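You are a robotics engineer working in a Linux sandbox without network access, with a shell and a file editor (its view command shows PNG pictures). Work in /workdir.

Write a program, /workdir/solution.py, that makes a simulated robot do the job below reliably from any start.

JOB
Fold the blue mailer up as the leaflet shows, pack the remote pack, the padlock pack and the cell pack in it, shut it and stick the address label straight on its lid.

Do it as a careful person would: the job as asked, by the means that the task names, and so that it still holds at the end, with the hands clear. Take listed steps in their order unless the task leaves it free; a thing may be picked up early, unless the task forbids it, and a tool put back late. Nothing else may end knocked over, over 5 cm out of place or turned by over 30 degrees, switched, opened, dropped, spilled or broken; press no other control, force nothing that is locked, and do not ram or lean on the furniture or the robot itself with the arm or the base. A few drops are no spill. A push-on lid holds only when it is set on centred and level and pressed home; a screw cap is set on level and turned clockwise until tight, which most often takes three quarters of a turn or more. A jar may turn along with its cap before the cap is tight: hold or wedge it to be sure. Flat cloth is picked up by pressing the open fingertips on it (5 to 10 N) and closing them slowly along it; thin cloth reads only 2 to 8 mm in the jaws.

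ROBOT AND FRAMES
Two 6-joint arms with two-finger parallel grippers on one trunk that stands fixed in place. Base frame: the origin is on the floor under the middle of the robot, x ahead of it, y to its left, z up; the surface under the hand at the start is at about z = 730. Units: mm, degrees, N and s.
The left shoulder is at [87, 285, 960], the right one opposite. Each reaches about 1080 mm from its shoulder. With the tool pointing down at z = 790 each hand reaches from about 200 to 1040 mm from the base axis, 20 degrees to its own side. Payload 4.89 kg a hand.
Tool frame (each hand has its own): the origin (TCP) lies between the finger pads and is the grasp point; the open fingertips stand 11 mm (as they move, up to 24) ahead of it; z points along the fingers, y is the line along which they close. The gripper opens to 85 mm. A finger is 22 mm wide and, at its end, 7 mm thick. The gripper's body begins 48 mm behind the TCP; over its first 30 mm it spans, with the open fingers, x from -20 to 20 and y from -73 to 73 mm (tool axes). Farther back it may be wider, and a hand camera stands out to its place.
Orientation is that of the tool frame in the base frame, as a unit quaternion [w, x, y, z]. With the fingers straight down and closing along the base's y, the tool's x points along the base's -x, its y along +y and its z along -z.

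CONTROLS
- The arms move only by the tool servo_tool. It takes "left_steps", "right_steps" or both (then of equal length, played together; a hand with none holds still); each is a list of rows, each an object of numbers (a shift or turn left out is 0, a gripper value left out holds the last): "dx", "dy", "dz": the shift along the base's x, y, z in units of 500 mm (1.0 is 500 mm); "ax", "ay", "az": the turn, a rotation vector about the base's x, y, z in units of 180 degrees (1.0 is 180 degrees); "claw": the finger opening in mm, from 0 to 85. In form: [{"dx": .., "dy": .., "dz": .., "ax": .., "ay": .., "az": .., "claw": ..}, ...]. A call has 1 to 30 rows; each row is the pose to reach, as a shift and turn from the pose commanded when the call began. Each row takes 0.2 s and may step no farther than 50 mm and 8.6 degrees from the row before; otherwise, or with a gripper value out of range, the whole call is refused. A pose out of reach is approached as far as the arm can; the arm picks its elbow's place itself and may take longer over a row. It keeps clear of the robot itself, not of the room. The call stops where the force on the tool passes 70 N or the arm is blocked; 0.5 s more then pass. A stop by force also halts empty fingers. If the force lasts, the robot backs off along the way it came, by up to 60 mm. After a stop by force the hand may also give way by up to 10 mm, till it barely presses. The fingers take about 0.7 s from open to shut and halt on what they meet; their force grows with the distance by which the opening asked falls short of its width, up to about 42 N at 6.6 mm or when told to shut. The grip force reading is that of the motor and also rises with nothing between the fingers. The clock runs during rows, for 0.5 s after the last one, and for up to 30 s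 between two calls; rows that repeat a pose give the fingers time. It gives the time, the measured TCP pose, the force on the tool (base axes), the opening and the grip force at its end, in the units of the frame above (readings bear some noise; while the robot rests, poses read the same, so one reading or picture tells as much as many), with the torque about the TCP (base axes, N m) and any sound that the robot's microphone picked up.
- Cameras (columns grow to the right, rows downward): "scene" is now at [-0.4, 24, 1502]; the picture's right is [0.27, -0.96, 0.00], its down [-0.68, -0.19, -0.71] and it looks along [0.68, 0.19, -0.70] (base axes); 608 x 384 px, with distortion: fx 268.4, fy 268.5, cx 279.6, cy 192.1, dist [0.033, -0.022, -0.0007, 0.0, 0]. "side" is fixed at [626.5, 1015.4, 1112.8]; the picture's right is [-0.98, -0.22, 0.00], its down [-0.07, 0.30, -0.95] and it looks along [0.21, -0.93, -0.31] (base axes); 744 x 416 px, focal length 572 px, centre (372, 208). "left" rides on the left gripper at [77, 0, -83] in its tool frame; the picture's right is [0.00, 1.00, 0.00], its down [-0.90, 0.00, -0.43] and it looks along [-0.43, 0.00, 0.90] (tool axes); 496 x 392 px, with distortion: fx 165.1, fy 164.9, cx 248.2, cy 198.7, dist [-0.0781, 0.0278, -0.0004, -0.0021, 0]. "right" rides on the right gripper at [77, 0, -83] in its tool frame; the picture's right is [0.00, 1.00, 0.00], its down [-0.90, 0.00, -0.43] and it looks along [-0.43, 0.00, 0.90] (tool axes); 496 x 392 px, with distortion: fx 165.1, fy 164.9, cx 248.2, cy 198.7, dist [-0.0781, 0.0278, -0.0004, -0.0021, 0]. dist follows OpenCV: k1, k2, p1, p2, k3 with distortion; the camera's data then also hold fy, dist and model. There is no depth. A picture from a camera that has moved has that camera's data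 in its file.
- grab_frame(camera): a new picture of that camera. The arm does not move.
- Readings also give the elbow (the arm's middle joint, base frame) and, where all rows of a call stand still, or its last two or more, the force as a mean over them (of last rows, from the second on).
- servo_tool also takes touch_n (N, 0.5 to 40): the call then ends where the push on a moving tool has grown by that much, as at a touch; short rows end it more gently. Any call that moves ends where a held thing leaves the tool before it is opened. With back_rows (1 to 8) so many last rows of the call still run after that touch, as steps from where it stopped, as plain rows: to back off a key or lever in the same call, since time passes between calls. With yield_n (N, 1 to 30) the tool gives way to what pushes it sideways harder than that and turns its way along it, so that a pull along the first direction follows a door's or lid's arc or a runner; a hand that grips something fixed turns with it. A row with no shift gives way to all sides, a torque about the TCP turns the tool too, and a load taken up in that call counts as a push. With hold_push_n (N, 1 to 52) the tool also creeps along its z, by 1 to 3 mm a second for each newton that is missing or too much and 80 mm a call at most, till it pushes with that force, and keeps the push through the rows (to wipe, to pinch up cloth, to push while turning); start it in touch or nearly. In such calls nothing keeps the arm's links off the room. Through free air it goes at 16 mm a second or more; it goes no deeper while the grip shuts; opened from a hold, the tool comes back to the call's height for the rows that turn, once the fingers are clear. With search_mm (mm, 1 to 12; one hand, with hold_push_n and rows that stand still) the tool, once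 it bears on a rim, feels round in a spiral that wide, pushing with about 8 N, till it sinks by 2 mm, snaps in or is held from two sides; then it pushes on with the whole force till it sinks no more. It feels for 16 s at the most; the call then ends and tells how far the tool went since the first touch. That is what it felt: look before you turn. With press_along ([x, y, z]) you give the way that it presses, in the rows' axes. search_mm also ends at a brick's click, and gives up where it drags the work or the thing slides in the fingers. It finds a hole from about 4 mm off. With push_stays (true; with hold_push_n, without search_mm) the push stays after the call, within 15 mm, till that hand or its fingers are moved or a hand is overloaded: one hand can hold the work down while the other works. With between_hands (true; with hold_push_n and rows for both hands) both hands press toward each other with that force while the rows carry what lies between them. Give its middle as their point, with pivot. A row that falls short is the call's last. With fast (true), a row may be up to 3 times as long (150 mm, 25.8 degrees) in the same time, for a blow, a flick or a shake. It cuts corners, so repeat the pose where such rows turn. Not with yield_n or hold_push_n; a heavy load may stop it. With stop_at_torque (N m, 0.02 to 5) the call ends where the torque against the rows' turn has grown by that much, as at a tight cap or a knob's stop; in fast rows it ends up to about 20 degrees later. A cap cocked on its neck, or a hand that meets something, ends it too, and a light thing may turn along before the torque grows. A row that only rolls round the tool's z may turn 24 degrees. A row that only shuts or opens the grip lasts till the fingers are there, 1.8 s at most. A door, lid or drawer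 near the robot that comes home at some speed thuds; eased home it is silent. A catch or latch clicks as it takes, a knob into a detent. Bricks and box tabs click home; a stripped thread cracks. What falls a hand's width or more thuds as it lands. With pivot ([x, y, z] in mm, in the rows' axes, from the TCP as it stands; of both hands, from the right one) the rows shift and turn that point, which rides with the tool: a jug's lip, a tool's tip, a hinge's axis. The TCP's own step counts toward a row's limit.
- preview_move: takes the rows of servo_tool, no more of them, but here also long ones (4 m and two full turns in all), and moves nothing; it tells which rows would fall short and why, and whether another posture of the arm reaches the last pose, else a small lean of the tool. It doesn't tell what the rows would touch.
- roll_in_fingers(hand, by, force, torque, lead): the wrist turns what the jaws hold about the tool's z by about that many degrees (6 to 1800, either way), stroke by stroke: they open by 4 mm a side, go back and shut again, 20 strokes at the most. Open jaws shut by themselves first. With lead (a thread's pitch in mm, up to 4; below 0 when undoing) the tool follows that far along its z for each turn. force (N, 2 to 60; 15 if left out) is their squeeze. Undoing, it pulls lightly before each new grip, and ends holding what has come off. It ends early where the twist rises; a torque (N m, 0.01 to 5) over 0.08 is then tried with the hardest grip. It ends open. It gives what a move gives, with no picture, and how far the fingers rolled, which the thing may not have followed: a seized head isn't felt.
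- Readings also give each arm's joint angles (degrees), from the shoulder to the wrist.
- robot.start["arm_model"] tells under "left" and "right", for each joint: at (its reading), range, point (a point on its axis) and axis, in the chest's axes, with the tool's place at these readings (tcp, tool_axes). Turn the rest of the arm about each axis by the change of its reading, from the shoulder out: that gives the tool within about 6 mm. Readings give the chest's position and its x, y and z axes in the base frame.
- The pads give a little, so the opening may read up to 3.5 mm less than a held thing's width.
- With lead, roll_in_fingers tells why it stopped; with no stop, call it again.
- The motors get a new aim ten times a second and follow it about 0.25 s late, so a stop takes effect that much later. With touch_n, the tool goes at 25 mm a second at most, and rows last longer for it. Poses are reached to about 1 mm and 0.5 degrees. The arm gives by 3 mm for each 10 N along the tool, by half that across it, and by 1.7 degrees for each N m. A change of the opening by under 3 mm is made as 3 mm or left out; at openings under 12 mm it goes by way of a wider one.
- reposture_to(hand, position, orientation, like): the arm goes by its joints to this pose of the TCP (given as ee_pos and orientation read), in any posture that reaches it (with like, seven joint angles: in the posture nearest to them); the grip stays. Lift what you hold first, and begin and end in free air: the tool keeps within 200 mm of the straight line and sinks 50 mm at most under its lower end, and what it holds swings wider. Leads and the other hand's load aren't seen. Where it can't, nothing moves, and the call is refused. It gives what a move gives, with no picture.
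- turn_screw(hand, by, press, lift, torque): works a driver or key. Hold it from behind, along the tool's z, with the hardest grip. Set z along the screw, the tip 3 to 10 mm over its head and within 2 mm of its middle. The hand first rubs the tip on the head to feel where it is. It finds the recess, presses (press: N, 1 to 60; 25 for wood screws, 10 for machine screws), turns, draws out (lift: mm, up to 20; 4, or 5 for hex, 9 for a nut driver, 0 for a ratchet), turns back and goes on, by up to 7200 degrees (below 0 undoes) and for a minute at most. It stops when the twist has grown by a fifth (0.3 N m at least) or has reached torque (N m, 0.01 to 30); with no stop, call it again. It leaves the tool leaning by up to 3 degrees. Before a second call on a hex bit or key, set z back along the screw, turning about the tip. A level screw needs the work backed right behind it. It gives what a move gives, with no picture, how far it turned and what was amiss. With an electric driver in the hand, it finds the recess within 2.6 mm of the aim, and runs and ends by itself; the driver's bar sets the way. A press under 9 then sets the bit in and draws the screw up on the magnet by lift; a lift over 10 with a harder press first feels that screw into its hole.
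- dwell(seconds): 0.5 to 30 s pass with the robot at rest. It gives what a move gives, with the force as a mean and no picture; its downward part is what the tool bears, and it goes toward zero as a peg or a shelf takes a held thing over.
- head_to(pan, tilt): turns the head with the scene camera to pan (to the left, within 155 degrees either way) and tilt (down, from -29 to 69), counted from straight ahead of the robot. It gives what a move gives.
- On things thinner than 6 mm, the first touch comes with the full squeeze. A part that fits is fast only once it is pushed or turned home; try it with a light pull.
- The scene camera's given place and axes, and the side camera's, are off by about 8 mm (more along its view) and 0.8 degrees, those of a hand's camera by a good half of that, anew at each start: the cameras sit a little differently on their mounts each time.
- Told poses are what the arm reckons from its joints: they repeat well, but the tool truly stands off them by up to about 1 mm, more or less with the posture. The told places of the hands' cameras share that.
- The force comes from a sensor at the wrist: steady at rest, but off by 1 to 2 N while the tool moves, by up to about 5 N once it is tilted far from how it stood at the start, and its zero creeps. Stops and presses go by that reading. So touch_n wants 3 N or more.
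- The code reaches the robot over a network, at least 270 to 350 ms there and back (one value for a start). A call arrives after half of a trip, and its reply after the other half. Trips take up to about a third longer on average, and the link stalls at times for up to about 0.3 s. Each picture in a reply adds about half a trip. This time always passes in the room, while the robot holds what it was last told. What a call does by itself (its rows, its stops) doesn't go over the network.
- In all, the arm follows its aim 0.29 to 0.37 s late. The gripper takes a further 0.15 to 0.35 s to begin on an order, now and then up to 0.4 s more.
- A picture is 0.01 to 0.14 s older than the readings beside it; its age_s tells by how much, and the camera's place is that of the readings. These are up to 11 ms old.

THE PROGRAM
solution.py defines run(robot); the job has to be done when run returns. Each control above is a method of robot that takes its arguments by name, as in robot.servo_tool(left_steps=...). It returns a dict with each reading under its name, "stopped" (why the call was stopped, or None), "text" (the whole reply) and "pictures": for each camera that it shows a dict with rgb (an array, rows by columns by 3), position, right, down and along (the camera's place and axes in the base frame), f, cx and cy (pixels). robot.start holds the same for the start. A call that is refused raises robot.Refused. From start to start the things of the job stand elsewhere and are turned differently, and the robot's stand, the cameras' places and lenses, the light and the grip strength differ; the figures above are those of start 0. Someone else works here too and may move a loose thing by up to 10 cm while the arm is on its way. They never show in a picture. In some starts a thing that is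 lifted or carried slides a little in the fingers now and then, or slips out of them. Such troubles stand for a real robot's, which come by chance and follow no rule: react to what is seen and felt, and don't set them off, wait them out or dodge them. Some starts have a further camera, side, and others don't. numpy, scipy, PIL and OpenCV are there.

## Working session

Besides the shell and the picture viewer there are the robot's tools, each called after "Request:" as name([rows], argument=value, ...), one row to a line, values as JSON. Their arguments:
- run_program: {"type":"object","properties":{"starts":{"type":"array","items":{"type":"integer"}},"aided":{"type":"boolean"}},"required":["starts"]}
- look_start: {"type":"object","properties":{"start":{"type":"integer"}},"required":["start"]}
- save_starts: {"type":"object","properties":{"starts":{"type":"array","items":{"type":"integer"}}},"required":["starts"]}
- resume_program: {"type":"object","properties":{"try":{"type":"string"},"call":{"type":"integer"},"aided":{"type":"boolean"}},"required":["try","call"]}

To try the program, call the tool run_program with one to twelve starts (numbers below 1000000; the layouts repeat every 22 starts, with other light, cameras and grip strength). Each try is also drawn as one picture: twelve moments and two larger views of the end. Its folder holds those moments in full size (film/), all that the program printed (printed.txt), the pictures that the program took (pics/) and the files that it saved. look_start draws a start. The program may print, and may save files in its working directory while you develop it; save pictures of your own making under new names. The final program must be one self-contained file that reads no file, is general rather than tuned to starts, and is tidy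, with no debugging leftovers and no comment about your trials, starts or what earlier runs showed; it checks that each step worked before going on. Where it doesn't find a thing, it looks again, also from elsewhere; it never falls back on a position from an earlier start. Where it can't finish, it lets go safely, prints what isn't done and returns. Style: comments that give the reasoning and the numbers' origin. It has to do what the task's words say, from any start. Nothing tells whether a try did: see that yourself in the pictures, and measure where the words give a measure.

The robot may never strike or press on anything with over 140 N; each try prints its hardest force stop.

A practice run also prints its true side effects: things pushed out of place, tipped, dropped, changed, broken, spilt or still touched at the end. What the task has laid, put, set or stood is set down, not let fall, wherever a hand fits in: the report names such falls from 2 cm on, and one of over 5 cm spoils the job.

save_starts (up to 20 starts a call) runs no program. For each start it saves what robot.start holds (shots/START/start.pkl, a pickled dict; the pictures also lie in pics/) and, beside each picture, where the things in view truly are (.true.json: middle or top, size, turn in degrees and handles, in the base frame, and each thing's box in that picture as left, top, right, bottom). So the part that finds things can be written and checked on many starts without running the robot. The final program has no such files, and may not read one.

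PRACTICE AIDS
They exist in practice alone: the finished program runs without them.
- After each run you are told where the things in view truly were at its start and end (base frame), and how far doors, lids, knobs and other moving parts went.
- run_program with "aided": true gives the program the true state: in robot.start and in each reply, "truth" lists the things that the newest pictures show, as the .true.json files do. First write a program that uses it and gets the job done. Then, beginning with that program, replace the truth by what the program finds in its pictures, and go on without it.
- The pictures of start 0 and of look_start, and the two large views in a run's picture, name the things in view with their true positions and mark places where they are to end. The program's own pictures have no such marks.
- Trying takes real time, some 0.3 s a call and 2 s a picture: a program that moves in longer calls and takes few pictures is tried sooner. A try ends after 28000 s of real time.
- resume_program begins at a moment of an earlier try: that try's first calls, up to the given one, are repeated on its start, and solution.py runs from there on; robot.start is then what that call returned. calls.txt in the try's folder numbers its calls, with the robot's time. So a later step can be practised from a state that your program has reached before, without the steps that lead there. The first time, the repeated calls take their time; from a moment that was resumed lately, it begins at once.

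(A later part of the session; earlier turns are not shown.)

```bash
cd /workdir; cat p/3_motion.py p/4_scene.py p/8_run.py; cat w/build; cat w/dev.py
```

```text
# ---------------------------------------------------------------- moving

def tip_ahead(opening):
    """How far the fingertips' ends stand ahead of the TCP: they swing on a 57.5 mm link, from 11 mm when
    open to 24 mm when shut."""
    return np.sqrt(57.5 ** 2 - (opening / 2 - 5.5) ** 2) - 33


class Frame:
    """A thing's frame. Moves are written for a left side; with side=RIGHT they come out mirrored."""

    def __init__(self, state, side=LEFT):
        self.R, self.p = placed(state)
        self.flip = np.eye(3) if side == LEFT else MIRROR

    def tip(self, place, R, opening, at=(0, 0, 0)):
        """The pose (TCP, orientation, opening) that puts the point `at` at this place; `at` counts in
        tool axes from the middle between the fingertips' ends."""
        R = self.R @ self.flip @ R @ self.flip
        at = self.flip @ vec(*at) + vec(0, 0, tip_ahead(opening))
        return self.p + self.R @ self.flip @ vec(*place) - R @ at, R, opening

    def local(self, points):
        return (points - self.p) @ self.R @ self.flip

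    def state(self, u, v, yaw=0):
        """The state of a thing that lies at this place in the frame."""
        x, y, _ = self.p + self.R @ self.flip @ vec(u, v, 0)
        return dict(x=x, y=y, yaw=bearing(self.R[:, 0]) + yaw)


ROOM = Frame(dict(x=0, y=0, yaw=0))     # base axes, with heights counted from the table


def apart(a, b):
    """How far two states differ, in mm at 100 mm from their middle."""
    return np.hypot(a['x'] - b['x'], a['y'] - b['y']) + 100 * abs(np.radians(wrap(a['yaw'] - b['yaw'])))


def sliding(a, b, n=6, share=1.0):
    """n states along a straight slide from a on, for this share of the way to b."""
    return [{**a, **{k: a[k] + (b[k] - a[k]) * f for k in ('x', 'y', 'yaw')}} for f in np.linspace(0, share, n)]


def span(first, last, pitch):
    """Even steps from first to last, both included, at most `pitch` apart."""
    return np.linspace(first, last, int(np.ceil(abs(last - first) / pitch)) + 1)


def hand_points(pose):
    """Points on the outside of a hand: fingers, their links, the body and the camera."""
    p, R, opening = pose
    half, ends = opening / 2, tip_ahead(opening)
    points = [(k * x, j * y, z) for k in (1, -1) for j in (1, -1) for x, y, z in (
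        (11, half + 7, ends), (11, half + 7, ends - 18), (14, half + 31, ends - 37), (14, 63 + half / 4, -65),
        (35, 35, -120), (35, 35, -180))]
    points += [(x, y, -85) for x in (55, 80, 103) for y in (-21, 21)]
    return np.array(points) @ R.T + p


def lean_and_turn(R):
    """An orientation as a lean from straight down and a turn about the fingers. Going evenly in these
    keeps the hand from sagging between two poses and its last joint from winding up."""
    axis = np.cross((0, 0, -1), R[:, 2])
    lean = axis / max(np.linalg.norm(axis), 1e-9) * np.arctan2(np.linalg.norm(axis), -R[2, 2])
    rest = Rotation.from_rotvec(-lean).as_matrix() @ R @ DOWN
    return np.r_[lean[:2], np.arctan2(rest[1, 0], rest[0, 0])]


def orientation(e):
    return Rotation.from_rotvec((e[0], e[1], 0)).as_matrix() @ rz(np.degrees(e[2])) @ DOWN


def angle_between(Ra, Rb):
    return np.degrees(np.arccos(np.clip((np.trace(Ra @ Rb.T) - 1) / 2, -1, 1)))


def between(a, b, n):
    """n poses that lead from pose a to pose b."""
    ea, eb = lean_and_turn(a[1]), lean_and_turn(b[1])
    return [(a[0] + (b[0] - a[0]) * f, orientation(ea + (eb - ea) * f), b[2]) for f in np.arange(1, n + 1) / n]


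def rows_needed(a, b, step, turn):
    way = [a] + between(a, b, 8)
    angle = 8 * max(angle_between(p[1], q[1]) for p, q in zip(way, way[1:]))
    return int(max(1, np.ceil(np.linalg.norm(b[0] - a[0]) / step), np.ceil(angle / turn)))


def as_row(pose, origin):
    shift = (pose[0] - origin[0]) / 500
    turn = Rotation.from_matrix(pose[1] @ origin[1].T).as_rotvec() / np.pi
    return dict(zip(('dx', 'dy', 'dz', 'ax', 'ay', 'az', 'claw'), map(float, (*shift, *turn, pose[2]))))


class Arms:
    """The two hands, moved through absolute poses."""

    def __init__(self, robot):
        self.robot, self.reply, self.clicks = robot, robot.start, 0
        self.aim = {hand: (*self.measured(hand), float(np.clip(self.width(hand), 0, 85))) for hand in NAME}
        self.mounts = {'left': np.zeros(6), 'right': np.zeros(6), 'scene': np.zeros(6)}

    def measured(self, hand):
        w, x, y, z = self.reply[NAME[hand] + '_orientation']
        return vec(*self.reply[NAME[hand] + '_ee_pos']), Rotation.from_quat([x, y, z, w]).as_matrix()

    def width(self, hand):
        return self.reply[NAME[hand] + '_grip_width']

    def force(self, hand):
        return vec(*self.reply[NAME[hand] + '_contact_force'])

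    def tip(self, hand):
        p, R = self.measured(hand)
        return p + R[:, 2] * tip_ahead(np.clip(self.width(hand), 0, 85))

    def note(self, reply):
        self.reply = reply
        self.clicks += 'click' in reply['text']

    def resync(self, hands):
        for hand in hands:
            self.aim[hand] = (*self.measured(hand), self.aim[hand][2])

    def move(self, hand, way, other=None, step=45, turn=8, wait=0, loaded=False, **options):
        """Lead a hand through a pose or a list of poses, and the other hand with it if given. A row lasts
        0.2 s and goes at most `step` mm and `turn` degrees; the last pose is held for `wait` more rows.
        Returns whether an asked-for touch ended the move."""
        ways = {h: [w] if isinstance(w, tuple) else list(w) for h, w in ((hand, way), (-hand, other)) if w}
        rows = {h: [self.aim[h]] for h in ways}
        for k in range(max(map(len, ways.values()))):
            goal = {h: w[min(k, len(w) - 1)] for h, w in ways.items()}
            n = max(rows_needed(rows[h][-1], goal[h], step, turn) for h in ways)
            for h in ways:
                rows[h] += between(rows[h][-1], goal[h], n)
        rows = {h: r[1:] + r[-1:] * wait for h, r in rows.items()}
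        while rows[hand]:
            steps = {NAME[h] + '_steps': [as_row(pose, self.aim[h]) for pose in r[:30]] for h, r in rows.items()}
            self.note(self.robot.servo_tool(**steps, **options))
            done, stopped = len(rows[hand][:30]), self.reply['stopped']
            if stopped:
                done = min(done, int((re.findall(r'row (\d+)', stopped) or [done])[0]))
            for h in rows:
                self.aim[h] = rows[h][done - 1]
            if 'out of reach' in self.reply['text']:
                self.resync(NAME if stopped else rows)
                raise Trouble(f'the {NAME[hand]} hand could not reach a pose')
            if 'hold_push_n' in options:
                self.resync(rows)
            if not stopped:
                rows = {h: r[done:] for h, r in rows.items()}
                continue
            self.resync(NAME)       # a stop puts both hands' aims where they stand
            if 'left the tool' not in stopped:
                if 'touch_n' in options:
                    return True
                raise Trouble(stopped)
            if loaded:
                raise Trouble(f'something slipped out of the {NAME[hand]} hand')
            # Board that bends away between the jaws also counts as having left them; the steps judge that
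            # by the opening and by eye. So go on, from where the hands are.
            rows = {h: between(self.aim[h], r[done - 1], 2) + r[done:] for h, r in rows.items()}
        return False

    def reaches(self, hand, poses):
        reply = self.robot.preview_move(**{NAME[hand] + '_steps': [as_row(pose, self.aim[hand]) for pose in poses]})
        return 'fall short' not in reply['text']

    def grip(self, hand, opening, wait=2):
        """Change only the opening."""
        self.move(hand, (*self.aim[hand][:2], opening), wait=wait)

    def dwell(self, seconds):
        self.note(self.robot.dwell(seconds=seconds))

    def view(self, hand):
        camera = NAME.get(hand, 'scene')
        return View(camera, self.robot.grab_frame(camera=camera)['pictures'][camera], self.mounts[camera])


# ---------------------------------------------------------------- the scene

REST = {LEFT: ROOM.tip((620, 480, 260), DOWN, 85), RIGHT: ROOM.tip((580, -450, 260), DOWN, 85)}


def standby(frame, rise=0):
    """A hand's place beside and above the mailer: clear of the raised lid, with all of it in view."""
    return frame.tip((15, 190 + rise / 2, 215 + rise), rx(-35) @ ry(-8) @ DOWN, 85)


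class Scene:
    """What is known of the table and the things on it, and the looks that keep it up to date."""

    def __init__(self, arms):
        self.arms = arms
        self.table = self.box = self.home = None    # home: where the mailer is worked on
        self.packs = {}                             # the states of those that lie on the table

    def frame(self, side=LEFT):
        return Frame(self.box, side)

    def view_from(self, hand, pose):
        self.arms.move(hand, pose)
        return self.arms.view(hand)

    def survey(self):
        """Find the blank, the table's edge, the packs and all else that lies about."""
        arms = self.arms
        arms.move(RIGHT, REST[RIGHT])
        self.find_blank()
        # Seen with the hand turned three ways, the blank tells how each camera sits on its mount.
        blank = Frame({**self.box, 'yaw': 0})
        left = [self.view_from(LEFT, blank.tip((*(45 * heading(turn) + (30, 0)), height), rz(turn) @ DOWN, 85))
                for turn, height in ((-70, 230), (0, 160), (70, 230))]
        far_left = self.view_from(LEFT, ROOM.tip((780, 450, 260), ry(-15) @ DOWN, 85))
        arms.move(LEFT, REST[LEFT])
        right = [self.view_from(RIGHT, ROOM.tip(place, rx(12) @ rz(turn) @ DOWN, 85))
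                 for place, turn in (((760, 40, 220), 70), ((780, 20, 200), 0), ((760, 40, 220), -70))]
        views, free = left + right, dict(x=20, y=20, yaw=10)
        shades = [blueness(view) for view in views]
        self.box, _ = fit(MAILER, self.box, views, shades, free, reaches=(12, 8))
        self.box, share = fit(MAILER, self.box, views, shades, free, [arms.mounts['left'], arms.mounts['right']],
                              reaches=(8, 5, 4, 3, 2, 2))
        if share < .7:
            raise Trouble('the pictures of the blank disagree')
        views += [far_left] + self.views_of_packs()
        self.table = Table(views, self.box)
        for name in PACKS:
            self.find_pack(name, views)
        self.table.map(views, [(MAILER, self.box)] + [(PACKS[name][0], state) for name, state in self.packs.items()])

    def find_blank(self):
        arms = self.arms
        views = [View(camera, arms.robot.start['pictures'][camera], arms.mounts[camera]) for camera in ('scene', 'left')]
        for x, y in ((760, 230), (760, 230), (760, 0), (760, 430)):      # what both hands reach, then beside it
            views = views or [self.view_from(LEFT, ROOM.tip((x - 60, y, 300), DOWN, 85))]
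            state, contrast = search(MAILER, dict(x=x, y=y, yaw=0), views, [blueness(view) for view in views], 200,
                                     range(-48, 49, 6))
            if contrast > .45 and (self.box is None or len(views) == 1):
                self.box = state
                return
            views = None
        raise Trouble('the blue mailer was not found')

    def views_of_packs(self, shift=0):
        """The right hand's views of the far and the near part of the table beside the mailer."""
        return [self.view_from(RIGHT, ROOM.tip((x, y + shift, 230), lean @ DOWN, 85))
                for x, y, lean in ((890, -40, ry(-15) @ rx(10)), (720, -220, np.eye(3)))]

    def find_pack(self, name, views=None):
        """Search the whole table for a pack, in these views or new ones, then from elsewhere."""
        for shift in (0, -80, 40):
            state, sure = self.table.find(*PACKS[name], views or self.views_of_packs(shift))
            if sure > .5:
                self.packs[name] = state
                return
            views = None
        raise Trouble(f'the {name} was not found')

    def let_go(self):
        """Open each hand a little, draw it back along its fingers and lead it out sideways to its rest."""
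        arms = self.arms
        for hand in NAME:
            p, R = arms.measured(hand)
            opening = max(arms.aim[hand][2], min(arms.width(hand) + 20, 85))
            way = [(p - 70 * R[:, 2], R, opening)] if p[2] < TABLE + 200 else []
            if self.box and way:
                frame = self.frame(hand)
                _, v, w = frame.local(way[0][0])
                way.append((way[0][0] + frame.R @ (0, hand * max(200 - v, 0), max(170 - w, 0)), R, opening))
            arms.resync([hand])
            for pose in [(p, R, opening)] + way + [REST[hand]]:
                with suppress(Trouble, arms.robot.Refused):     # each later leg is still worth trying
                    arms.move(hand, pose, step=25, wait=2)

    def look(self, hand, *loose):
        """Measure the mailer's place, and the angles of the creases named, from the hand's stand-by pose."""
        rise = 0
        for _ in range(4):
            view = self.view_from(hand, standby(self.frame(hand), rise))
            shade = blueness(view)
            # Someone may have moved it, and a wrong place still fits in part: so always search as well.
            found, _ = search(MAILER, self.box, [view], [shade], 130, range(-36, 37, 6))
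            guesses = [self.box] + ([found] if apart(found, self.box) > 12 else [])
            state, share = max((self.measure(guess, view, shade, loose) for guess in guesses), key=lambda t: t[1])
            if share < .4:
                rise += 40
                continue
            moved, self.box = apart(state, self.box), state
            if moved < 40:      # else the hand goes to its new stand-by pose and looks again
                return
        raise Trouble('the mailer does not look as it should')

    @staticmethod
    def measure(state, view, shade, loose):
        for reaches in ((8, 5, 3), (4, 3, 2, 2)):
            for crease in loose:
                angles = state[crease] + np.arange(-88, 89, 4)
                state = gauge(state, view, shade, crease, angles[(angles > (-40 if crease == 'lid' else -5)) & (angles < 96)])
            state, share = fit(MAILER, state, [view], [shade], {**dict(x=10, y=10, yaw=5), **dict.fromkeys(loose, 6)},
                               reaches=reaches)
        return state, share


# ---------------------------------------------------------------- the job

def plan(scene, folding, packing, labelling):
    return [('find the things', scene.survey),
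            ('clear the work place', packing.make_room),
            ('raise the back and front walls', folding.raise_ends),
            ('fold the right side', folding.fold_right),
            ('fold the left side', folding.fold_left),
            *[(f'pack the {name}', lambda name=name: packing.stow(name)) for name in PACKS],
            ('fold the tuck and the wings', folding.fold_flaps),
            ('shut the lid', folding.shut_lid),
            ('stick the label on', labelling.stick)]


def run(robot):
    scene = Scene(Arms(robot))
    folding = Folding(scene)
    steps = plan(scene, folding, Packing(scene, folding), Labelling(scene))
    for k, (what, step) in enumerate(steps):
        # Each step begins by looking at how things stand, so after a mishap it can simply be begun again.
        for _ in range(3):
            try:
                step()
                break
            except (Trouble, robot.Refused) as trouble:
                print(f'Could not {what}: {trouble}.')
                scene.let_go()
        else:
            print('Not done:', '; '.join(what for what, _ in steps[k:]))
            return
    scene.let_go()
    print('The mailer is folded, packed, shut and labelled.')
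#!/bin/bash
# w/build -> final ; w/build dev "CHEAT=1;UPTO=99;RESUME=None" -> with logging
cd /workdir; cat p/[0-9]*.py > solution.py
if [ "$1" = dev ]; then cat w/dev.py >> solution.py; echo "CHEAT=0;UPTO=99;RESUME=None" >> solution.py; echo "$2" >> solution.py; fi
python -m pyflakes solution.py 2>/dev/null | head; python -c "import ast;ast.parse(open('solution.py').read())"


# ======== DEV ONLY
import sys as _sys, os as _os, pickle as _pk, traceback as _tb
_SH={'left':'L','right':'R','front':'f','back':'b','ear':'E','wall':'','outer':'O','inner':'I','top':'T','lid':'lid','wing':'W','flap':''}
def _log(s): open('log.txt','a').write(s.replace('-0,','0,').replace('-0)','0)')+'\n')
def _V(v): return '('+','.join(f'{x:.0f}' for x in v)+')'
def _key(n):
    w=n.split()[2:]; s={'left':LEFT,'right':RIGHT}.get(w[0])
    if s is None: return w[0]
    w=' '.join(w[1:]); return ({'outer wall':'outer','inner wall':'inner','wall top':'strip','lid wing':'wing'}.get(w,w),s)
def _ks(k): return k if isinstance(k,str) else 'LR'[k[1]<0]+''.join(x[0] for x in k[0].split())
class _Spy:
    def __init__(s,robot):
        s.r=robot; s.start=robot.start; s.Refused=robot.Refused; s.n=0; s.T={}; s.A={}; s.upd(robot.start); s.old={}; s.job=None; s.last=robot.start
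    def upd(s,r):
        if 'truth' in r: s.fresh={_key(t['name']) for t in r['truth'] if 'now' in t and t['name'].startswith('blue')}
        for t in r.get('truth',[]):
            if 'now' in t:
                if t['name'].startswith('blue'): s.A[_key(t['name'])]=t['now']
            else: s.T[t['name']]=t
    def box(s):
        m=s.T.get('blue mailer')
        return m and dict(x=m['centre'][0],y=m['centre'][1],yaw=wrap(m['yaw']+90))
    def where(s):
        f=_sys._getframe(2); out=[]
        while f:
            if type(f.f_locals.get('self')).__name__ in('Scene','Folding','Packing','Labelling'): out.append(f'{f.f_code.co_name}{f.f_lineno-f.f_code.co_firstlineno}')
            f=f.f_back
        return out[0] if out else ''
    def __getattr__(s,name):
        def call(**kw):
            r=getattr(s.r,name)(**kw); s.n+=1; s.upd(r)
            if name=='grab_frame': s.pic=s.n
            if name in('grab_frame','preview_move'): return r
            s.last=r; b=s.job and (s.job[0].box); F=Frame(dict(x=b['x'],y=b['y'],yaw=b['yaw'])) if b else ROOM; o=f'#{s.n} {s.where()}'
            for h in NAME:
                w,x,y,z=r[NAME[h]+'_orientation']; W=r[NAME[h]+'_grip_width']; f=vec(*r[NAME[h]+'_contact_force'])
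                tip=vec(*r[NAME[h]+'_ee_pos'])+Rotation.from_quat([x,y,z,w]).as_matrix()[:,2]*tip_ahead(np.clip(W,0,85))
                if NAME[h]+'_steps' in kw: o+=f" {'LR'[h<0]}{_V(F.local(tip))}w{W:.0f}"
                if np.linalg.norm(f)>4.5: o+=f" F{'LR'[h<0]}{_V(f@F.R)}"
            if r.get('stopped'): o+=' STOP:'+re.sub(r'stopped |; the commanded.*|\(\w+ hand\)','',r['stopped'])[:70]
            for l in r['text'].split('\n'):
                if any(k in l for k in('sound','heard','short','click','reach')): o+=' |'+l[:150]
            now={_ks(k):v for k,v in s.A.items()}; m=s.T.get('blue mailer')
            if m:
                now['M']=np.r_[F.local(vec(*m['centre'])),wrap(m['yaw']+90-bearing(F.R[:,0])),m['tilt']]
                for n,k in(('remote pack','rem'),('padlock pack','pad'),('cell pack','cell'),('address label','lab')):
                    t=s.T.get(n)
                    if t: now[k]=np.r_[t['centre'],t['yaw'],t['tilt']]
                if np.max(np.abs(v-s.old.get(k,0*v)))>=2:
                    s.old[k]=v
                    if k in('rem','pad','cell','lab'): v=np.r_[F.local(v[:3]),wrap(v[3]+90-bearing(F.R[:,0]),180),v[4]]
                    o+=f' {k}={v:.0f}' if np.isscalar(v) else f' {k}{_V(v)}'
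            if hasattr(type(s.r),'report'): o+=s.r.report()
            _log(o); return r
        return call
_measure=Scene.measure
def _spy_measure(state,view,shade,loose):
    got,share=_measure(state,view,shade,loose); b=SPY.box()
    if getattr(SPY,'seen',0)!=SPY.pic: _pk.dump((state,view.camera,view.mount.copy(),loose,b and {**b,**SPY.A}),open(f'look{SPY.pic:03d}.pk','wb'))
    o=f'  look#{SPY.pic}{"b"*(getattr(SPY,"seen",0)==SPY.pic)} {share:.2f}'; SPY.seen=SPY.pic
    if b:
        o+=f" err({got['x']-b['x']:.1f},{got['y']-b['y']:.1f},{got['yaw']-b['yaw']:.1f})"+''.join(f' {_ks(k)}={got[k]:.0f}/{SPY.A.get(k,-999):.0f}'+'?'*(k not in SPY.fresh) for k in loose)
        if CHEAT and (share<.4 or apart(got,b)>6): got={**got,**b}; share=.9; o+=' CHEAT'
    else: o+=f" ({got['x']:.1f},{got['y']:.1f},{got['yaw']:.1f})"+''.join(f' {_ks(k)}={got[k]:.0f}' for k in loose)
    _log(o); return got,share
Scene.measure=staticmethod(_spy_measure)
_locate=Table.locate
def _spy_locate(self,block,colour,views,state,radius):
    got,sure=_locate(self,block,colour,views,state,radius)
    if _sys._getframe(1).f_code.co_name!='find' or type(_sys._getframe(1).f_locals['self']).__name__!='Table':
        n='address label' if block is LABEL else next(k for k,v in PACKS.items() if v[0] is block); t=SPY.T.get(n); o=f'  see#{SPY.pic} {n[:3]} {sure:.2f}'
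        if t:
            b=dict(x=t['centre'][0],y=t['centre'][1],yaw=wrap(t['yaw']+90,180)); e=(got['x']-b['x'],got['y']-b['y'],wrap(got['yaw']-b['yaw'],180)); o+=' err(%.1f,%.1f,%.1f)'%e
            _pk.dump((n,state,views[0].camera,views[0].mount.copy(),radius,b),open(f'see{SPY.pic:03d}.pk','wb'))
            if CHEAT and (sure<.5 or np.abs(e).max()>5): got={**got,**b}; sure=1; o+=' CHEAT'
        _log(o)
    return got,sure
Table.locate=_spy_locate
_plan=plan
def plan(*job):
    if RESUME:
        D,SPY.n,SPY.T,SPY.A=_pk.load(open(RESUME[0],'rb'))
        job[0].arms.mounts.update(D.pop()); aim=D.pop(); job[0].arms.aim=aim
        for o,d in zip(job,D):
            if 'table' in d and d['table']: t=Table.__new__(Table); t.__dict__.update(d['table']); t.frame=Frame(t.frame); d['table']=t
            o.__dict__.update(d)
    SPY.job=job; out=[]
    for k,(what,step) in enumerate(_plan(*job)):
        def logged(k=k,what=what,step=step):
            D=[{a:b for a,b in o.__dict__.items() if a not in('scene','arms','folding')} for o in job]
            if D[0]['table']: t=D[0]['table']; D[0]['table']={**t.__dict__,'frame':dict(x=t.frame.p[0],y=t.frame.p[1],yaw=t.yaw)}
            try: _os.path.exists(f'state{k}.pk') or _pk.dump((D+[job[0].arms.aim,job[0].arms.mounts],SPY.n,SPY.T,SPY.A),open(f'state{k}.pk','wb'))
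            except Exception as e: _log(f'no state: {e}')
            _log(f"== {k} {what} after call {SPY.n} t={SPY.last['time_s']:.0f}")
            try: step()
            except Exception as e: _log('EXC '+repr(e)+' @ '+' < '.join(f'{f.name}:{f.lineno}' for f in _tb.extract_tb(e.__traceback__)[:0:-1][:4])); raise
        if (not RESUME or k>=RESUME[1]) and k<=UPTO: out.append((what,logged))
    return out
_run=run
def run(robot):
    global SPY
    SPY=_Spy(robot); _run(SPY); _log(f"== end call {SPY.n} t={SPY.last['time_s']:.0f}")
```

```bash
cd /workdir; cat p/5_fold.py
```

```text
# ---------------------------------------------------------------- folding
# Creased board springs back to a little over half of the angle that it was bent to, so whatever has to stay
# up is either bent well past upright or held. One hand holds the light mailer while the other folds.
# Poses are written for a hand that works from the left; a mirrored frame makes them the right hand's.

ACROSS = rz(-90) @ DOWN     # fingers down and closing along u, the camera on the hand's own side
PINCH = 42                  # from the front crease to the ends of the fingers that hold the front wall
SEATED = 57                 # pressed to this height, with about 16 N, a side wall's strip lies level
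FORK = 26                   # the flattest that the left wrist gets the fingers near the table's edge


def front_grip(frame, angle, opening=0, r=PINCH):
    """Fingers astride the front wall, which stands at this angle; the hand leans away from the other one."""
    return frame.tip((-HALF_U - r * cosd(angle), 35, BOARD / 2 + r * sind(angle)),
                     ry(angle - 90) @ rx(-25) @ ACROSS, opening)


def wall_grip(frame, opening=0, z=32, v=90.1):
    """Fingers astride a finished side wall, leaning away from the lid."""
    return frame.tip((-5, v, z), ry(-15) @ DOWN, opening)


def beside(frame, place, lean, opening=0, y=0, u=0):
    """Fingers closing across a side wall and leaning outward; the point y of their ends is at place (v, w)."""
    return frame.tip((u, *place), rx(-lean) @ DOWN, opening, (0, y, 0))


def under_side(frame, angle, r=112, u=0):
    """The shut fingers' upper edge under the unrolled side wall, r from its crease."""
    return beside(frame, (HALF_V, 1) + r * heading(angle) + BOARD / 2 * heading(angle - 90), 50, y=-7, u=u)


def behind_back(frame, angle, r, v, slope=None):
    """The shut fingers' side against the outside of the back wall or of the lid above it."""
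    slope = slope or np.interp(angle, [60, 100, 140], [22, 35, 48])
    forward, roll = np.interp(angle, [40, 85, 105, 140], [.12, -.2, -.2, .05]), np.interp(angle, [95, 140], [0, 50])
    R = pointing((forward, -cosd(slope), -sind(slope)), (-cosd(roll), 0, sind(roll)))
    out = vec(sind(angle), 0, -cosd(angle))
    gap = BOARD / 2 + 11 * abs(R[:, 0] @ out) + 7 * abs(R[:, 1] @ out)
    return frame.tip(vec(HALF_U + r * cosd(angle), v, BOARD / 2 + r * sind(angle)) + gap * out, R, 0)


def pressing(state, side, z):
    """The fingertips' edge on a flat side wall."""
    return Frame(state, side).tip((0, 110, z), rx(-35) @ rz(90) @ DOWN, 40, (-11, 0, 0))


def fork(frame, u, z, opening):
    return frame.tip((u, 35, z), ry(FORK - 90) @ rx(-25) @ ACROSS, opening)


class Folding:
    """The leaflet's steps 2 to 7."""

    def __init__(self, scene):
        self.scene, self.arms = scene, scene.arms
        self.held = None        # the mailer's state when the holding hand took it
        self.latched = set()    # the sides whose tabs have clicked

    def holding(self, hand, **lifted):
        return Frame({**self.held, **lifted}, hand)

    def expect(self, crease, low, high):
        if not low <= self.scene.box[crease] <= high:
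            what = crease if isinstance(crease, str) else f'{NAME[crease[1]]} {crease[0]}'
            raise Trouble(f'the {what} panel stands at {self.scene.box[crease]:.0f} degrees')

    def check_grip(self, hand, thickness):
        if not -2.5 < self.arms.width(hand) - thickness < 4:
            raise Trouble(f'the {NAME[hand]} hand does not hold the mailer')

    # ---- holding

    def drag_to_edge(self):
        """Slide the flat blank under both hands till its front wall overhangs the table's edge."""
        arms, scene = self.arms, self.scene
        goal = scene.table.frame.state(78, scene.table.frame.local(placed(scene.home)[1])[1])
        for _ in range(5):
            scene.look(LEFT)
            if apart(scene.box, goal) < 14 and scene.table.frame.local(scene.frame().p)[0] < 82:
                return

            def both(states, z, **options):
                arms.move(LEFT, *[[pressing(state, side, z) for state in states] for side in (LEFT, RIGHT)], **options)
            arms.move(RIGHT, standby(scene.frame(RIGHT)))
            both([scene.box], 60)
            both([scene.box], 9)
            both([scene.box], -4, step=4, wait=1)       # 7 mm into the board: the arms give, with about 10 N
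            # The fingers slip on the board by nearly a third of their way, so they go that much farther.
            way = sliding(scene.box, goal, share=1 + min(.4, 35 / apart(scene.box, goal)))
            both(way, -4, step=10, turn=3, wait=1)
            both(way[-1:], 60)
            arms.move(RIGHT, standby(Frame(goal, RIGHT)))
            scene.box.update(goal)
        raise Trouble('the blank does not slide to the edge')

    def fork_front(self):
        """Take the flat front wall by its overhang, raising it to the fingers' slope as they shut."""
        arms, frame = self.arms, self.scene.frame()
        self.scene.box = {'front': 0, 'back': 0, 'lid': 0, **self.scene.box}
        u = -HALF_U - PINCH * cosd(FORK)
        arms.move(LEFT, [fork(frame, *p, 50) for p in ((-122, 90), (-122, 20), (-112, 11), (u, 3))])
        arms.move(LEFT, [fork(frame, u, 3, opening) for opening in (35, 18)], wait=2)
        arms.move(LEFT, [fork(frame, u, 12, 18), front_grip(frame, FORK, 18), front_grip(frame, FORK)], wait=3)
        self.taken(LEFT, BOARD, lambda f: front_grip(f, FORK))
        self.scene.box['front'] = FORK

    def take_front(self):
        """Take the creased front wall as it stands, and hold it upright."""
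        arms, frame, angle = self.arms, self.scene.frame(), self.scene.box['front']
        arms.move(LEFT, [front_grip(frame, angle, 30, r) for r in (110, 75, PINCH)])
        arms.move(LEFT, front_grip(frame, angle), wait=3)
        self.taken(LEFT, BOARD, lambda f: front_grip(f, angle))
        self.turn_front(90)

    def turn_front(self, angle):
        self.arms.move(LEFT, [front_grip(self.holding(LEFT), a) for a in span(self.scene.box['front'], angle, 7)])
        self.scene.box['front'] = angle

    def leave_front(self):
        frame, angle = self.holding(LEFT), self.scene.box['front']
        self.arms.move(LEFT, front_grip(frame, angle, 30), wait=2)
        self.arms.move(LEFT, [front_grip(frame, angle, 30, r) for r in (75, 110)] + [standby(frame)])

    def take_wall(self):
        arms, frame = self.arms, self.scene.frame(RIGHT)
        arms.move(RIGHT, [wall_grip(frame, 36, 110, 140), wall_grip(frame, 36, 92), wall_grip(frame, 36)])
        arms.move(RIGHT, wall_grip(frame), wait=3)
        self.taken(RIGHT, STRIP + BOARD, wall_grip)

    def leave_wall(self, frame):
        self.arms.move(RIGHT, wall_grip(frame, 36), wait=2)
        self.arms.move(RIGHT, [wall_grip(frame, 36, 92), wall_grip(frame, 36, 130, 150), standby(frame)])

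    def taken(self, hand, thickness, grip):
        """Check a new grip, and bring the mailer back to its place with it."""
        scene = self.scene
        self.check_grip(hand, thickness)
        if apart(scene.box, scene.home) > 8:
            self.arms.move(hand, [grip(Frame(state, hand)) for state in sliding(scene.box, scene.home)], step=12, turn=3)
            scene.box.update(scene.home)
        self.held = dict(scene.box)

    # ---- front and back

    def raise_ends(self):
        """Bend the back wall so far that it stays nearly upright by itself, then crease the front wall."""
        scene = self.scene
        if 'front' in scene.box:        # begun before
            scene.look(RIGHT, 'back', 'front', 'lid')
        if scene.box.get('front', 0) < 32:
            self.drag_to_edge()
            self.fork_front()
            if scene.box['back'] < 25:
                self.swing_bottom()
                scene.look(RIGHT, 'back', 'lid')
                self.expect('back', 25, 75)
            if scene.box['back'] < 65:
                self.overbend_back()
                scene.look(RIGHT, 'back', 'lid')
                self.expect('back', 65, 100)
            # The grip shifts as it bends the flat wall, so it is given up and later taken anew.
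            self.turn_front(98)
            self.turn_front(54)
            self.leave_front()
            scene.look(RIGHT, 'front', 'back')
        self.expect('front', 32, 75)

    def swing_bottom(self):
        """No finger gets under the flat lid. So the right hand pins the lid and the left swings all the rest
        up about the back crease; laid down again, the lid stands off the table."""
        arms, left, right = self.arms, self.holding(LEFT), self.holding(RIGHT)

        def pin(u, v, z):
            return right.tip((u, v, z), pointing((.08, -sind(52), -cosd(52)), (0, 0, 1)), 0, (-11, 0, 0))

        def swung(angle):
            r = 2 * HALF_U + 2 * sind(min(angle, 90))
            wall = angle + np.interp(angle, [0, 70], [FORK, 0])
            u, w = vec(HALF_U, BOARD / 2) + (r * heading(angle) + PINCH * heading(wall)) * (-1, 1)
            return left.tip((u, 35, w), ry(wall - 90) @ rx(-25) @ ACROSS, 0)
        arms.move(RIGHT, [pin(100, 110, 90), pin(140, 68, 25), pin(140, 68, 8)])
        arms.move(RIGHT, pin(140, 68, 0), step=4, wait=1)
        arms.move(LEFT, [swung(a) for a in span(0, 107, 7)], step=25, wait=1)
        arms.move(LEFT, [swung(a) for a in span(107, 45, 7)], step=25)
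        arms.move(RIGHT, [pin(135, 80, 20), pin(135, 185, 50), pin(120, 200, 90)])
        arms.move(LEFT, [swung(a) for a in span(45, 0, 7)], step=25)
        self.check_grip(LEFT, BOARD)
        self.scene.box.update(back=40, lid=0)

    def overbend_back(self):
        """At about 143 degrees the wall's flat ears meet the side walls; from there it springs back to 82."""
        arms, frame = self.arms, self.scene.frame(RIGHT)
        first = self.scene.box['back'] - 7

        def push(angle):        # first under the lid's wing, which stands highest, then on the wall itself
            return behind_back(frame, angle, np.interp(angle, [35, 60, 80, 105], [130, 110, 110, 50]),
                               np.interp(angle, [80, 105], [104, 68]))
        arms.move(RIGHT, [behind_back(frame, first + 20, 130, 190), behind_back(frame, first, 130, 155), push(first)])
        arms.move(RIGHT, [push(a) for a in span(first, 105, 5)], step=20)
        arms.move(RIGHT, [push(a) for a in span(105, 136, 5)], step=12)
        for angle in range(138, 150, 2):
            arms.move(RIGHT, push(angle))
            if np.linalg.norm(arms.force(RIGHT)) > 8:       # the crease alone takes 4 N
                break
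        arms.dwell(3)       # held bent, board creeps
        arms.move(RIGHT, [push(a) for a in span(angle, 105, 7)] + [behind_back(frame, a, 50, 68, 35) for a in (100, 90, 80, 68)]
                  + [behind_back(frame, 68, 55, 175, 35)])
        self.scene.box['back'] = 80

    def right_back(self):
        """The crease's friction holds the back wall anywhere from 70 to 82 degrees; leave it at the most, or its
        ear is in the way of the side wall's strip."""
        frame = self.scene.frame(RIGHT)

        def push(angle, v=104):
            return behind_back(frame, angle, 110, v)
        self.arms.move(RIGHT, [push(73, 200), push(48, 170), push(48)])
        self.arms.move(RIGHT, [push(a) for a in span(48, 96, 6)], step=20)
        self.arms.move(RIGHT, [push(a) for a in span(92, 74, 2)] + [push(64), push(64, 170), push(85, 200)], step=25)

    # ---- sides

    def fold_ear(self, side, end):
        """Lead an ear round its crease to 170 degrees, from where it springs back to square."""
        arms, frame = self.arms, self.scene.frame(side)
        leaning = end == BACK and side == RIGHT     # that wall is still loose, and yields to a push high up
        wall, height, a, b, over = (84, 14, 37, 30, 4) if leaning else (89.5, 30, 34, 28, 2)
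        up, inward = vec(end * cosd(wall), 0, sind(wall)), vec(-end * sind(wall), 0, cosd(wall))
        R = pointing(-cosd(35) * (vec(0, cosd(15), 0) + sind(15) * inward) - sind(35) * up, (-1, 0, 0))

        def at(out, ahead, lift=0):
            return frame.tip(vec(end * HALF_U, EAR_V + out, BOARD / 2 + lift) + height * up + ahead * inward, R, 0)
        arms.move(side, [at(85, -35, 25), at(a, -32)])
        arms.move(side, [at(a + 2, -15)] + [at(a * cosd(t) + 2, b * sind(t)) for t in range(0, 151, 15)]
                  + [at(4 - a, 15 - over)], step=11, wait=1)
        arms.move(side, [at(4 - a, b), at(-10, b + 8), at(40, b + 8), at(70, b + 8, 25)], step=30)
        self.scene.box['front ear' if end == FRONT else 'back ear', side] = 90

    def lift_side(self, side, raised, lowered, u):
        """The holder raises this side off the table, the fingers go under it, and they lead it upright."""
        arms, frame = self.arms, self.scene.frame(side)

        def at(v, z):
            return beside(frame, (v, z), 50, y=-7, u=u)
        arms.move(side, [at(200, 130), at(250, 85), at(245, 26)], raised, step=30)
        arms.move(side, at(203, 26))
        arms.move(side, under_side(frame, 14, u=u), lowered, step=15, wait=1)
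        arms.move(side, [under_side(frame, a, u=u * (90 - a) / 70) for a in span(20, 90, 5)], step=12, wait=1)

    def roll_side(self, side):
        """With the side wall upright against the ears, one finger backs it and the other leads the inner wall
        over and down, till a squeeze at the foot brings its tab to the slot."""
        arms, frame = self.arms, self.scene.frame(side)

        def inner(bend):        # where a finger bears on the inner wall; the strip's crease takes the first of the bend
            return (vec(HALF_V, 64.5) + STRIP * heading(90 + min(.85 * bend, 95)) + 45 * heading(90 + bend)
                    + BOARD / 2 * heading(bend))

        def astride(bend, z):
            d = inner(bend) - (HALF_V + BOARD / 2, z)
            width = np.linalg.norm(d)
            return beside(frame, inner(bend), 180 - bearing(d) % 360, width, -width / 2)
        arms.move(side, [beside(frame, inner(0), 52, w, -w / 2 - 7) for w in (10, 20, 30, 40, 50, 60, 68)], wait=1)
        arms.move(side, [beside(frame, inner(bend), 52, 68, -34 - 7 * (bend < 40)) for bend in range(10, 51, 10)], step=10)
        arms.move(side, astride(60, 42), wait=1)
        arms.move(side, [astride(*p) for p in ((70, 43), (80, 43), (90, 43), (100, 42), (110, 40), (120, 37), (135, 33))],
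                  step=6, turn=5, wait=1)
        arms.move(side, beside(frame, (78, 9), 0, 34), step=8, wait=1)
        for opening in (26, 18, 10, 0):
            arms.move(side, beside(frame, (95 - max(opening, STRIP + BOARD) / 2, 9), 0, opening), wait=2)
        arms.dwell(2)
        arms.move(side, beside(frame, (90.1, 9), 0, 30), wait=2)
        arms.move(side, beside(frame, (90.1, 85), 0, 30))
        self.scene.box.update({('outer', side): 90, ('strip', side): 88, ('inner', side): 92})

    def press_side(self, side, depths):
        """Press on the strip, which drives the tab into its slot, till it clicks. The wall's top is at 66 mm
        and the arm gives 0.3 mm per newton, so 60 mm is a light press and 51 mm is one of 28 N."""
        arms, frame, clicks = self.arms, self.scene.frame(side), self.arms.clicks
        arms.move(side, [beside(frame, (88, z), 0) for z in (90, 72)], wait=3)
        for z in depths:
            arms.move(side, beside(frame, (88, z), 0), step=4, wait=1)
            if arms.clicks > clicks:
                break
        arms.move(side, beside(frame, (88, 90), 0))

    def fold_right(self):
        arms, scene, outer = self.arms, self.scene, ('outer', RIGHT)
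        scene.box.setdefault(outer, 0)
        scene.look(RIGHT, 'front', 'back', outer)
        self.take_front()
        if scene.box[outer] < 20:
            scene.look(RIGHT, 'back')
            self.fold_ear(RIGHT, FRONT)
            self.fold_ear(RIGHT, BACK)
            scene.look(RIGHT, 'back')

            # Lifted by its front wall, the mailer hangs level only with that wall at the crease's resting angle.
            def carried(angle, z):
                return front_grip(self.holding(LEFT, z=z, roll=-z / 7), angle)
            self.lift_side(RIGHT, [carried(70, 8), carried(50, 22), carried(42, 34)],
                           [carried(50, 12), carried(60, 0), carried(75, 0), carried(90, 0)], -15)
            frame = scene.frame(RIGHT)
            arms.move(RIGHT, [under_side(frame, a) for a in span(80, 30, 10)] + [under_side(frame, 28, 150)], step=25)
            scene.box.update({outer: 40, 'back': 72})
            self.check_grip(LEFT, BOARD)
            scene.look(RIGHT, 'back', outer)
            self.expect(outer, 20, 60)
        clicks = arms.clicks
        if scene.box[outer] < 75:
            self.right_back()
            frame = scene.frame(RIGHT)
            arms.move(RIGHT, [under_side(frame, 35, 165), under_side(frame, 22, 150), under_side(frame, 22)])
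            arms.move(RIGHT, [under_side(frame, a) for a in span(30, 90, 5)], step=12, wait=1)
            self.roll_side(RIGHT)
        self.latch(RIGHT, clicks)
        self.right_back()
        self.turn_front(93)
        self.turn_front(90)
        self.press_side(RIGHT, (SEATED,))
        self.leave_front()
        scene.box.update(front=89.5, back=89.5)
        scene.look(RIGHT, outer)
        self.expect(outer, 75, 110)
        scene.box[outer] = 90

    def latch(self, side, clicks):
        """Press on the rolled wall till its tab clicks, unless it has since `clicks` were counted."""
        if self.arms.clicks == clicks and side not in self.latched:
            self.press_side(side, (60, 57, 54, 51))
            if self.arms.clicks == clicks:
                raise Trouble(f'the {NAME[side]} wall did not click home')
        self.latched.add(side)

    def fold_left(self):
        arms, scene, outer = self.arms, self.scene, ('outer', LEFT)
        scene.box.setdefault(outer, 0)
        scene.look(LEFT, outer)
        self.take_wall()
        clicks = arms.clicks
        if scene.box[outer] < 20:
            scene.look(LEFT)
            self.fold_ear(LEFT, BACK)
            self.fold_ear(LEFT, FRONT)
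            scene.look(LEFT)

            def rolled(angle):      # about the right wall's foot
                return wall_grip(self.holding(RIGHT, z=HALF_V * sind(angle), roll=angle))
            clicks = arms.clicks
            self.lift_side(LEFT, [rolled(0), rolled(5), rolled(10)], [rolled(5), rolled(0)], 0)
            self.roll_side(LEFT)
        self.latch(LEFT, clicks)
        self.press_side(LEFT, (SEATED,))
        self.leave_wall(self.holding(RIGHT))
        scene.look(LEFT, outer)
        self.expect(outer, 75, 110)
        scene.box.update({outer: 90, 'lid': 0})

    def bring_home(self):
        """Slide the open mailer back to the work place, if someone has moved it."""
        self.scene.look(LEFT)
        if apart(self.scene.box, self.scene.home) > 25:
            self.take_wall()
            self.leave_wall(self.holding(RIGHT))
            self.scene.look(LEFT)

    # ---- lid

    def fold_tuck(self):
        """Bend the tuck to 132 degrees, from where it springs back to about 75. The lid is leant back meanwhile,
        as the forearm would meet the table with the fingers any flatter than 80 degrees from the vertical."""
        arms, frame = self.arms, self.scene.frame()

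        def grip(tuck, lid, r=28, opening=0):
            place = (vec(HALF_U, 25, WALL + BOARD / 2) + LID * vec(-sind(lid), 0, cosd(lid))
                     + r * vec(-sind(lid + tuck), 0, cosd(lid + tuck)))
            return frame.tip(place, ry(-lid - tuck) @ rx(-30) @ ACROSS, opening)
        arms.move(LEFT, [frame.tip((15, 140, 290), rx(-30) @ ACROSS, 50), grip(0, 0, 95, 50), grip(0, 0, 28, 50)])
        arms.move(LEFT, grip(0, 0), wait=3)
        self.check_grip(LEFT, BOARD)
        arms.move(LEFT, [grip(t, np.interp(t, [55, 132], [0, -52])) for t in span(0, 132, 7)], wait=1)
        arms.dwell(3)
        arms.move(LEFT, [grip(*p) for p in np.linspace((132, -52), (80, -17), 8)])
        arms.move(LEFT, grip(80, -17, 28, 40), wait=2)
        arms.move(LEFT, grip(80, -17, 95, 40))
        self.scene.box.update(tuck=75, lid=-21)

    def fold_wing(self, side):
        """Lead a wing round with one finger and squeeze it toward the lid with both, to about 150 degrees. It
        springs back to just under square; a wing past square would be in the tuck's way."""
        arms, frame = self.arms, self.scene.frame(side)
        lid = ry(-self.scene.box['lid'] - 1)
        R = lid @ pointing((0, -cosd(28), -sind(28)), (0, 0, 1))

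        def at(out, ahead, opening=60, back=0, lift=0):     # the front finger's corner, from the wing's crease
            return frame.tip(vec(HALF_U, WING_V, WALL + BOARD / 2) + lid @ vec(-ahead, out, 62 + lift), R, opening,
                             (11, opening / 2 + back, 0))
        arms.move(side, [at(110, 40, lift=50), at(90, -30, back=7, lift=30), at(85, -30, back=7), at(36, -22, back=7)])
        arms.move(side, [at(37 * cosd(a) + 1.5 * sind(a), 36 * sind(a) + 14 * sind(2 * a), back=7 * (a < 85))
                         for a in range(0, 91, 15)] + [at(-8, 34), at(-18, 30), at(-28, 28)], step=8)
        arms.move(side, [at(-30, opening - 2, opening) for opening in (34, 26, 20)], step=8, wait=14)
        arms.move(side, [at(-28, opening / 2 + 5, opening) for opening in (34, 56)], wait=2)
        arms.move(side, [at(-5, 34), at(70, 34), at(90, 34, lift=60)], step=30)
        self.scene.box.update({('wing', side): 86, 'lid': -22})

    def fold_flaps(self):
        scene = self.scene
        flaps = 'tuck', ('wing', LEFT), ('wing', RIGHT)
        scene.box = {**dict.fromkeys(flaps, 0), **scene.box}
        scene.look(RIGHT, 'lid', *flaps)
        if scene.box['tuck'] < 45 or scene.box['wing', LEFT] < 60:
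            self.take_wall()
            if scene.box['tuck'] < 45:
                self.fold_tuck()
                self.confirm(LEFT, 'tuck', 25)
            self.fold_wing(LEFT)
            self.confirm(LEFT, ('wing', LEFT), 20)
            self.leave_wall(self.holding(RIGHT))
        if scene.box['wing', RIGHT] < 60:
            scene.look(LEFT)
            scene.box['front'] = 90
            self.take_front()
            self.fold_wing(RIGHT)
            self.confirm(RIGHT, ('wing', RIGHT), 20)
            self.leave_front()

    def confirm(self, hand, crease, tolerance):
        """Check by eye that a flap rests where its bending should leave it. The board's spring is a better
        guide to the exact angle than the picture, in which these flaps show nearly edge-on."""
        angle = self.scene.box[crease]
        self.scene.look(hand, crease)
        self.expect(crease, angle - tolerance, angle + tolerance)
        self.scene.box[crease] = angle

    def shut_lid(self):
        """One hand shuts the lid: the rear finger drives the lid, the front one keeps the tuck bent past square
        till its edge is behind the front wall, and the push down on the tuck keeps the mailer in place."""
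        arms, scene = self.arms, self.scene
        scene.look(LEFT)
        frame, first = scene.frame(), scene.box['lid'] - 3
        hinge = vec(HALF_U, WALL + BOARD / 2)

        def on_lid(lid, short):     # (u, w) on the lid's outside, so far short of the tuck's crease
            return hinge + (LID - short) * heading(90 + lid) + BOARD / 2 * heading(lid)

        def finger(place, tilt, opening, which):
            return frame.tip((place[0], 0, place[1]), ry(-tilt) @ ACROSS, opening, (0, which * opening / 2, 0))

        def on_tuck(lid, tuck, r, tilt=0, opening=None, lift=0):
            place = hinge + LID * heading(90 + lid) + r * heading(90 + lid + tuck) + BOARD / 2 * heading(lid + tuck)
            opening = opening or min(55, (on_lid(lid, 0) - place) @ heading(lid) / cosd(lid - tilt))
            return finger(place + (0, lift), tilt, opening, FRONT)

        def spanning(lid, place):
            d = on_lid(lid, 32) - place
            return finger(place, bearing(d), np.linalg.norm(d), FRONT)
        arms.move(LEFT, [frame.tip((-20, 60, 260), ACROSS, 55)] + [on_tuck(first, 80, 24, 0, 55, z) for z in (40, 10)])
        arms.move(LEFT, [on_tuck(first + 2, 86, 24, 0, 55, 2), on_tuck(first + 6, 94, 25, 0, 55, 1),
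                         on_tuck(first + 12, 98, 26, 0, 55)], step=6, wait=1)
        arms.move(LEFT, [on_tuck(lid, 100, 28, 0, 50) for lid in span(first + 15, 20, 5)], step=10, wait=1)
        arms.move(LEFT, [on_tuck(lid, np.interp(lid, [20, 48], [100, 114]), np.interp(lid, [20, 48], [28, 38]),
                                 np.interp(lid, [25, 60], [0, 22])) for lid in range(25, 51, 5)], step=10, wait=1)
        arms.move(LEFT, [spanning(lid, (u, w)) for lid, u, w in ((55, -39, 79), (60, -40, 75), (65, -42, 73),
                                                                 (69, -44, 72), (73, -46, 71), (77, -49, 70))], step=6, wait=1)
        arms.move(LEFT, [finger(on_lid(77, 32), 15, opening, BACK) for opening in (45, 60)], wait=1)
        arms.move(LEFT, [finger(on_lid(lid, 30), np.interp(lid, [77, 86], [15, 0]), 60, BACK) for lid in (80, 84, 88, 93)],
                  step=8, wait=2)
        arms.move(LEFT, finger(on_lid(90, 30) + (0, 60), 0, 60, BACK))
        scene.box.update({'lid': 91, 'tuck': 89, ('wing', LEFT): 90, ('wing', RIGHT): 90})
        self.confirm(LEFT, 'lid', 12)
```

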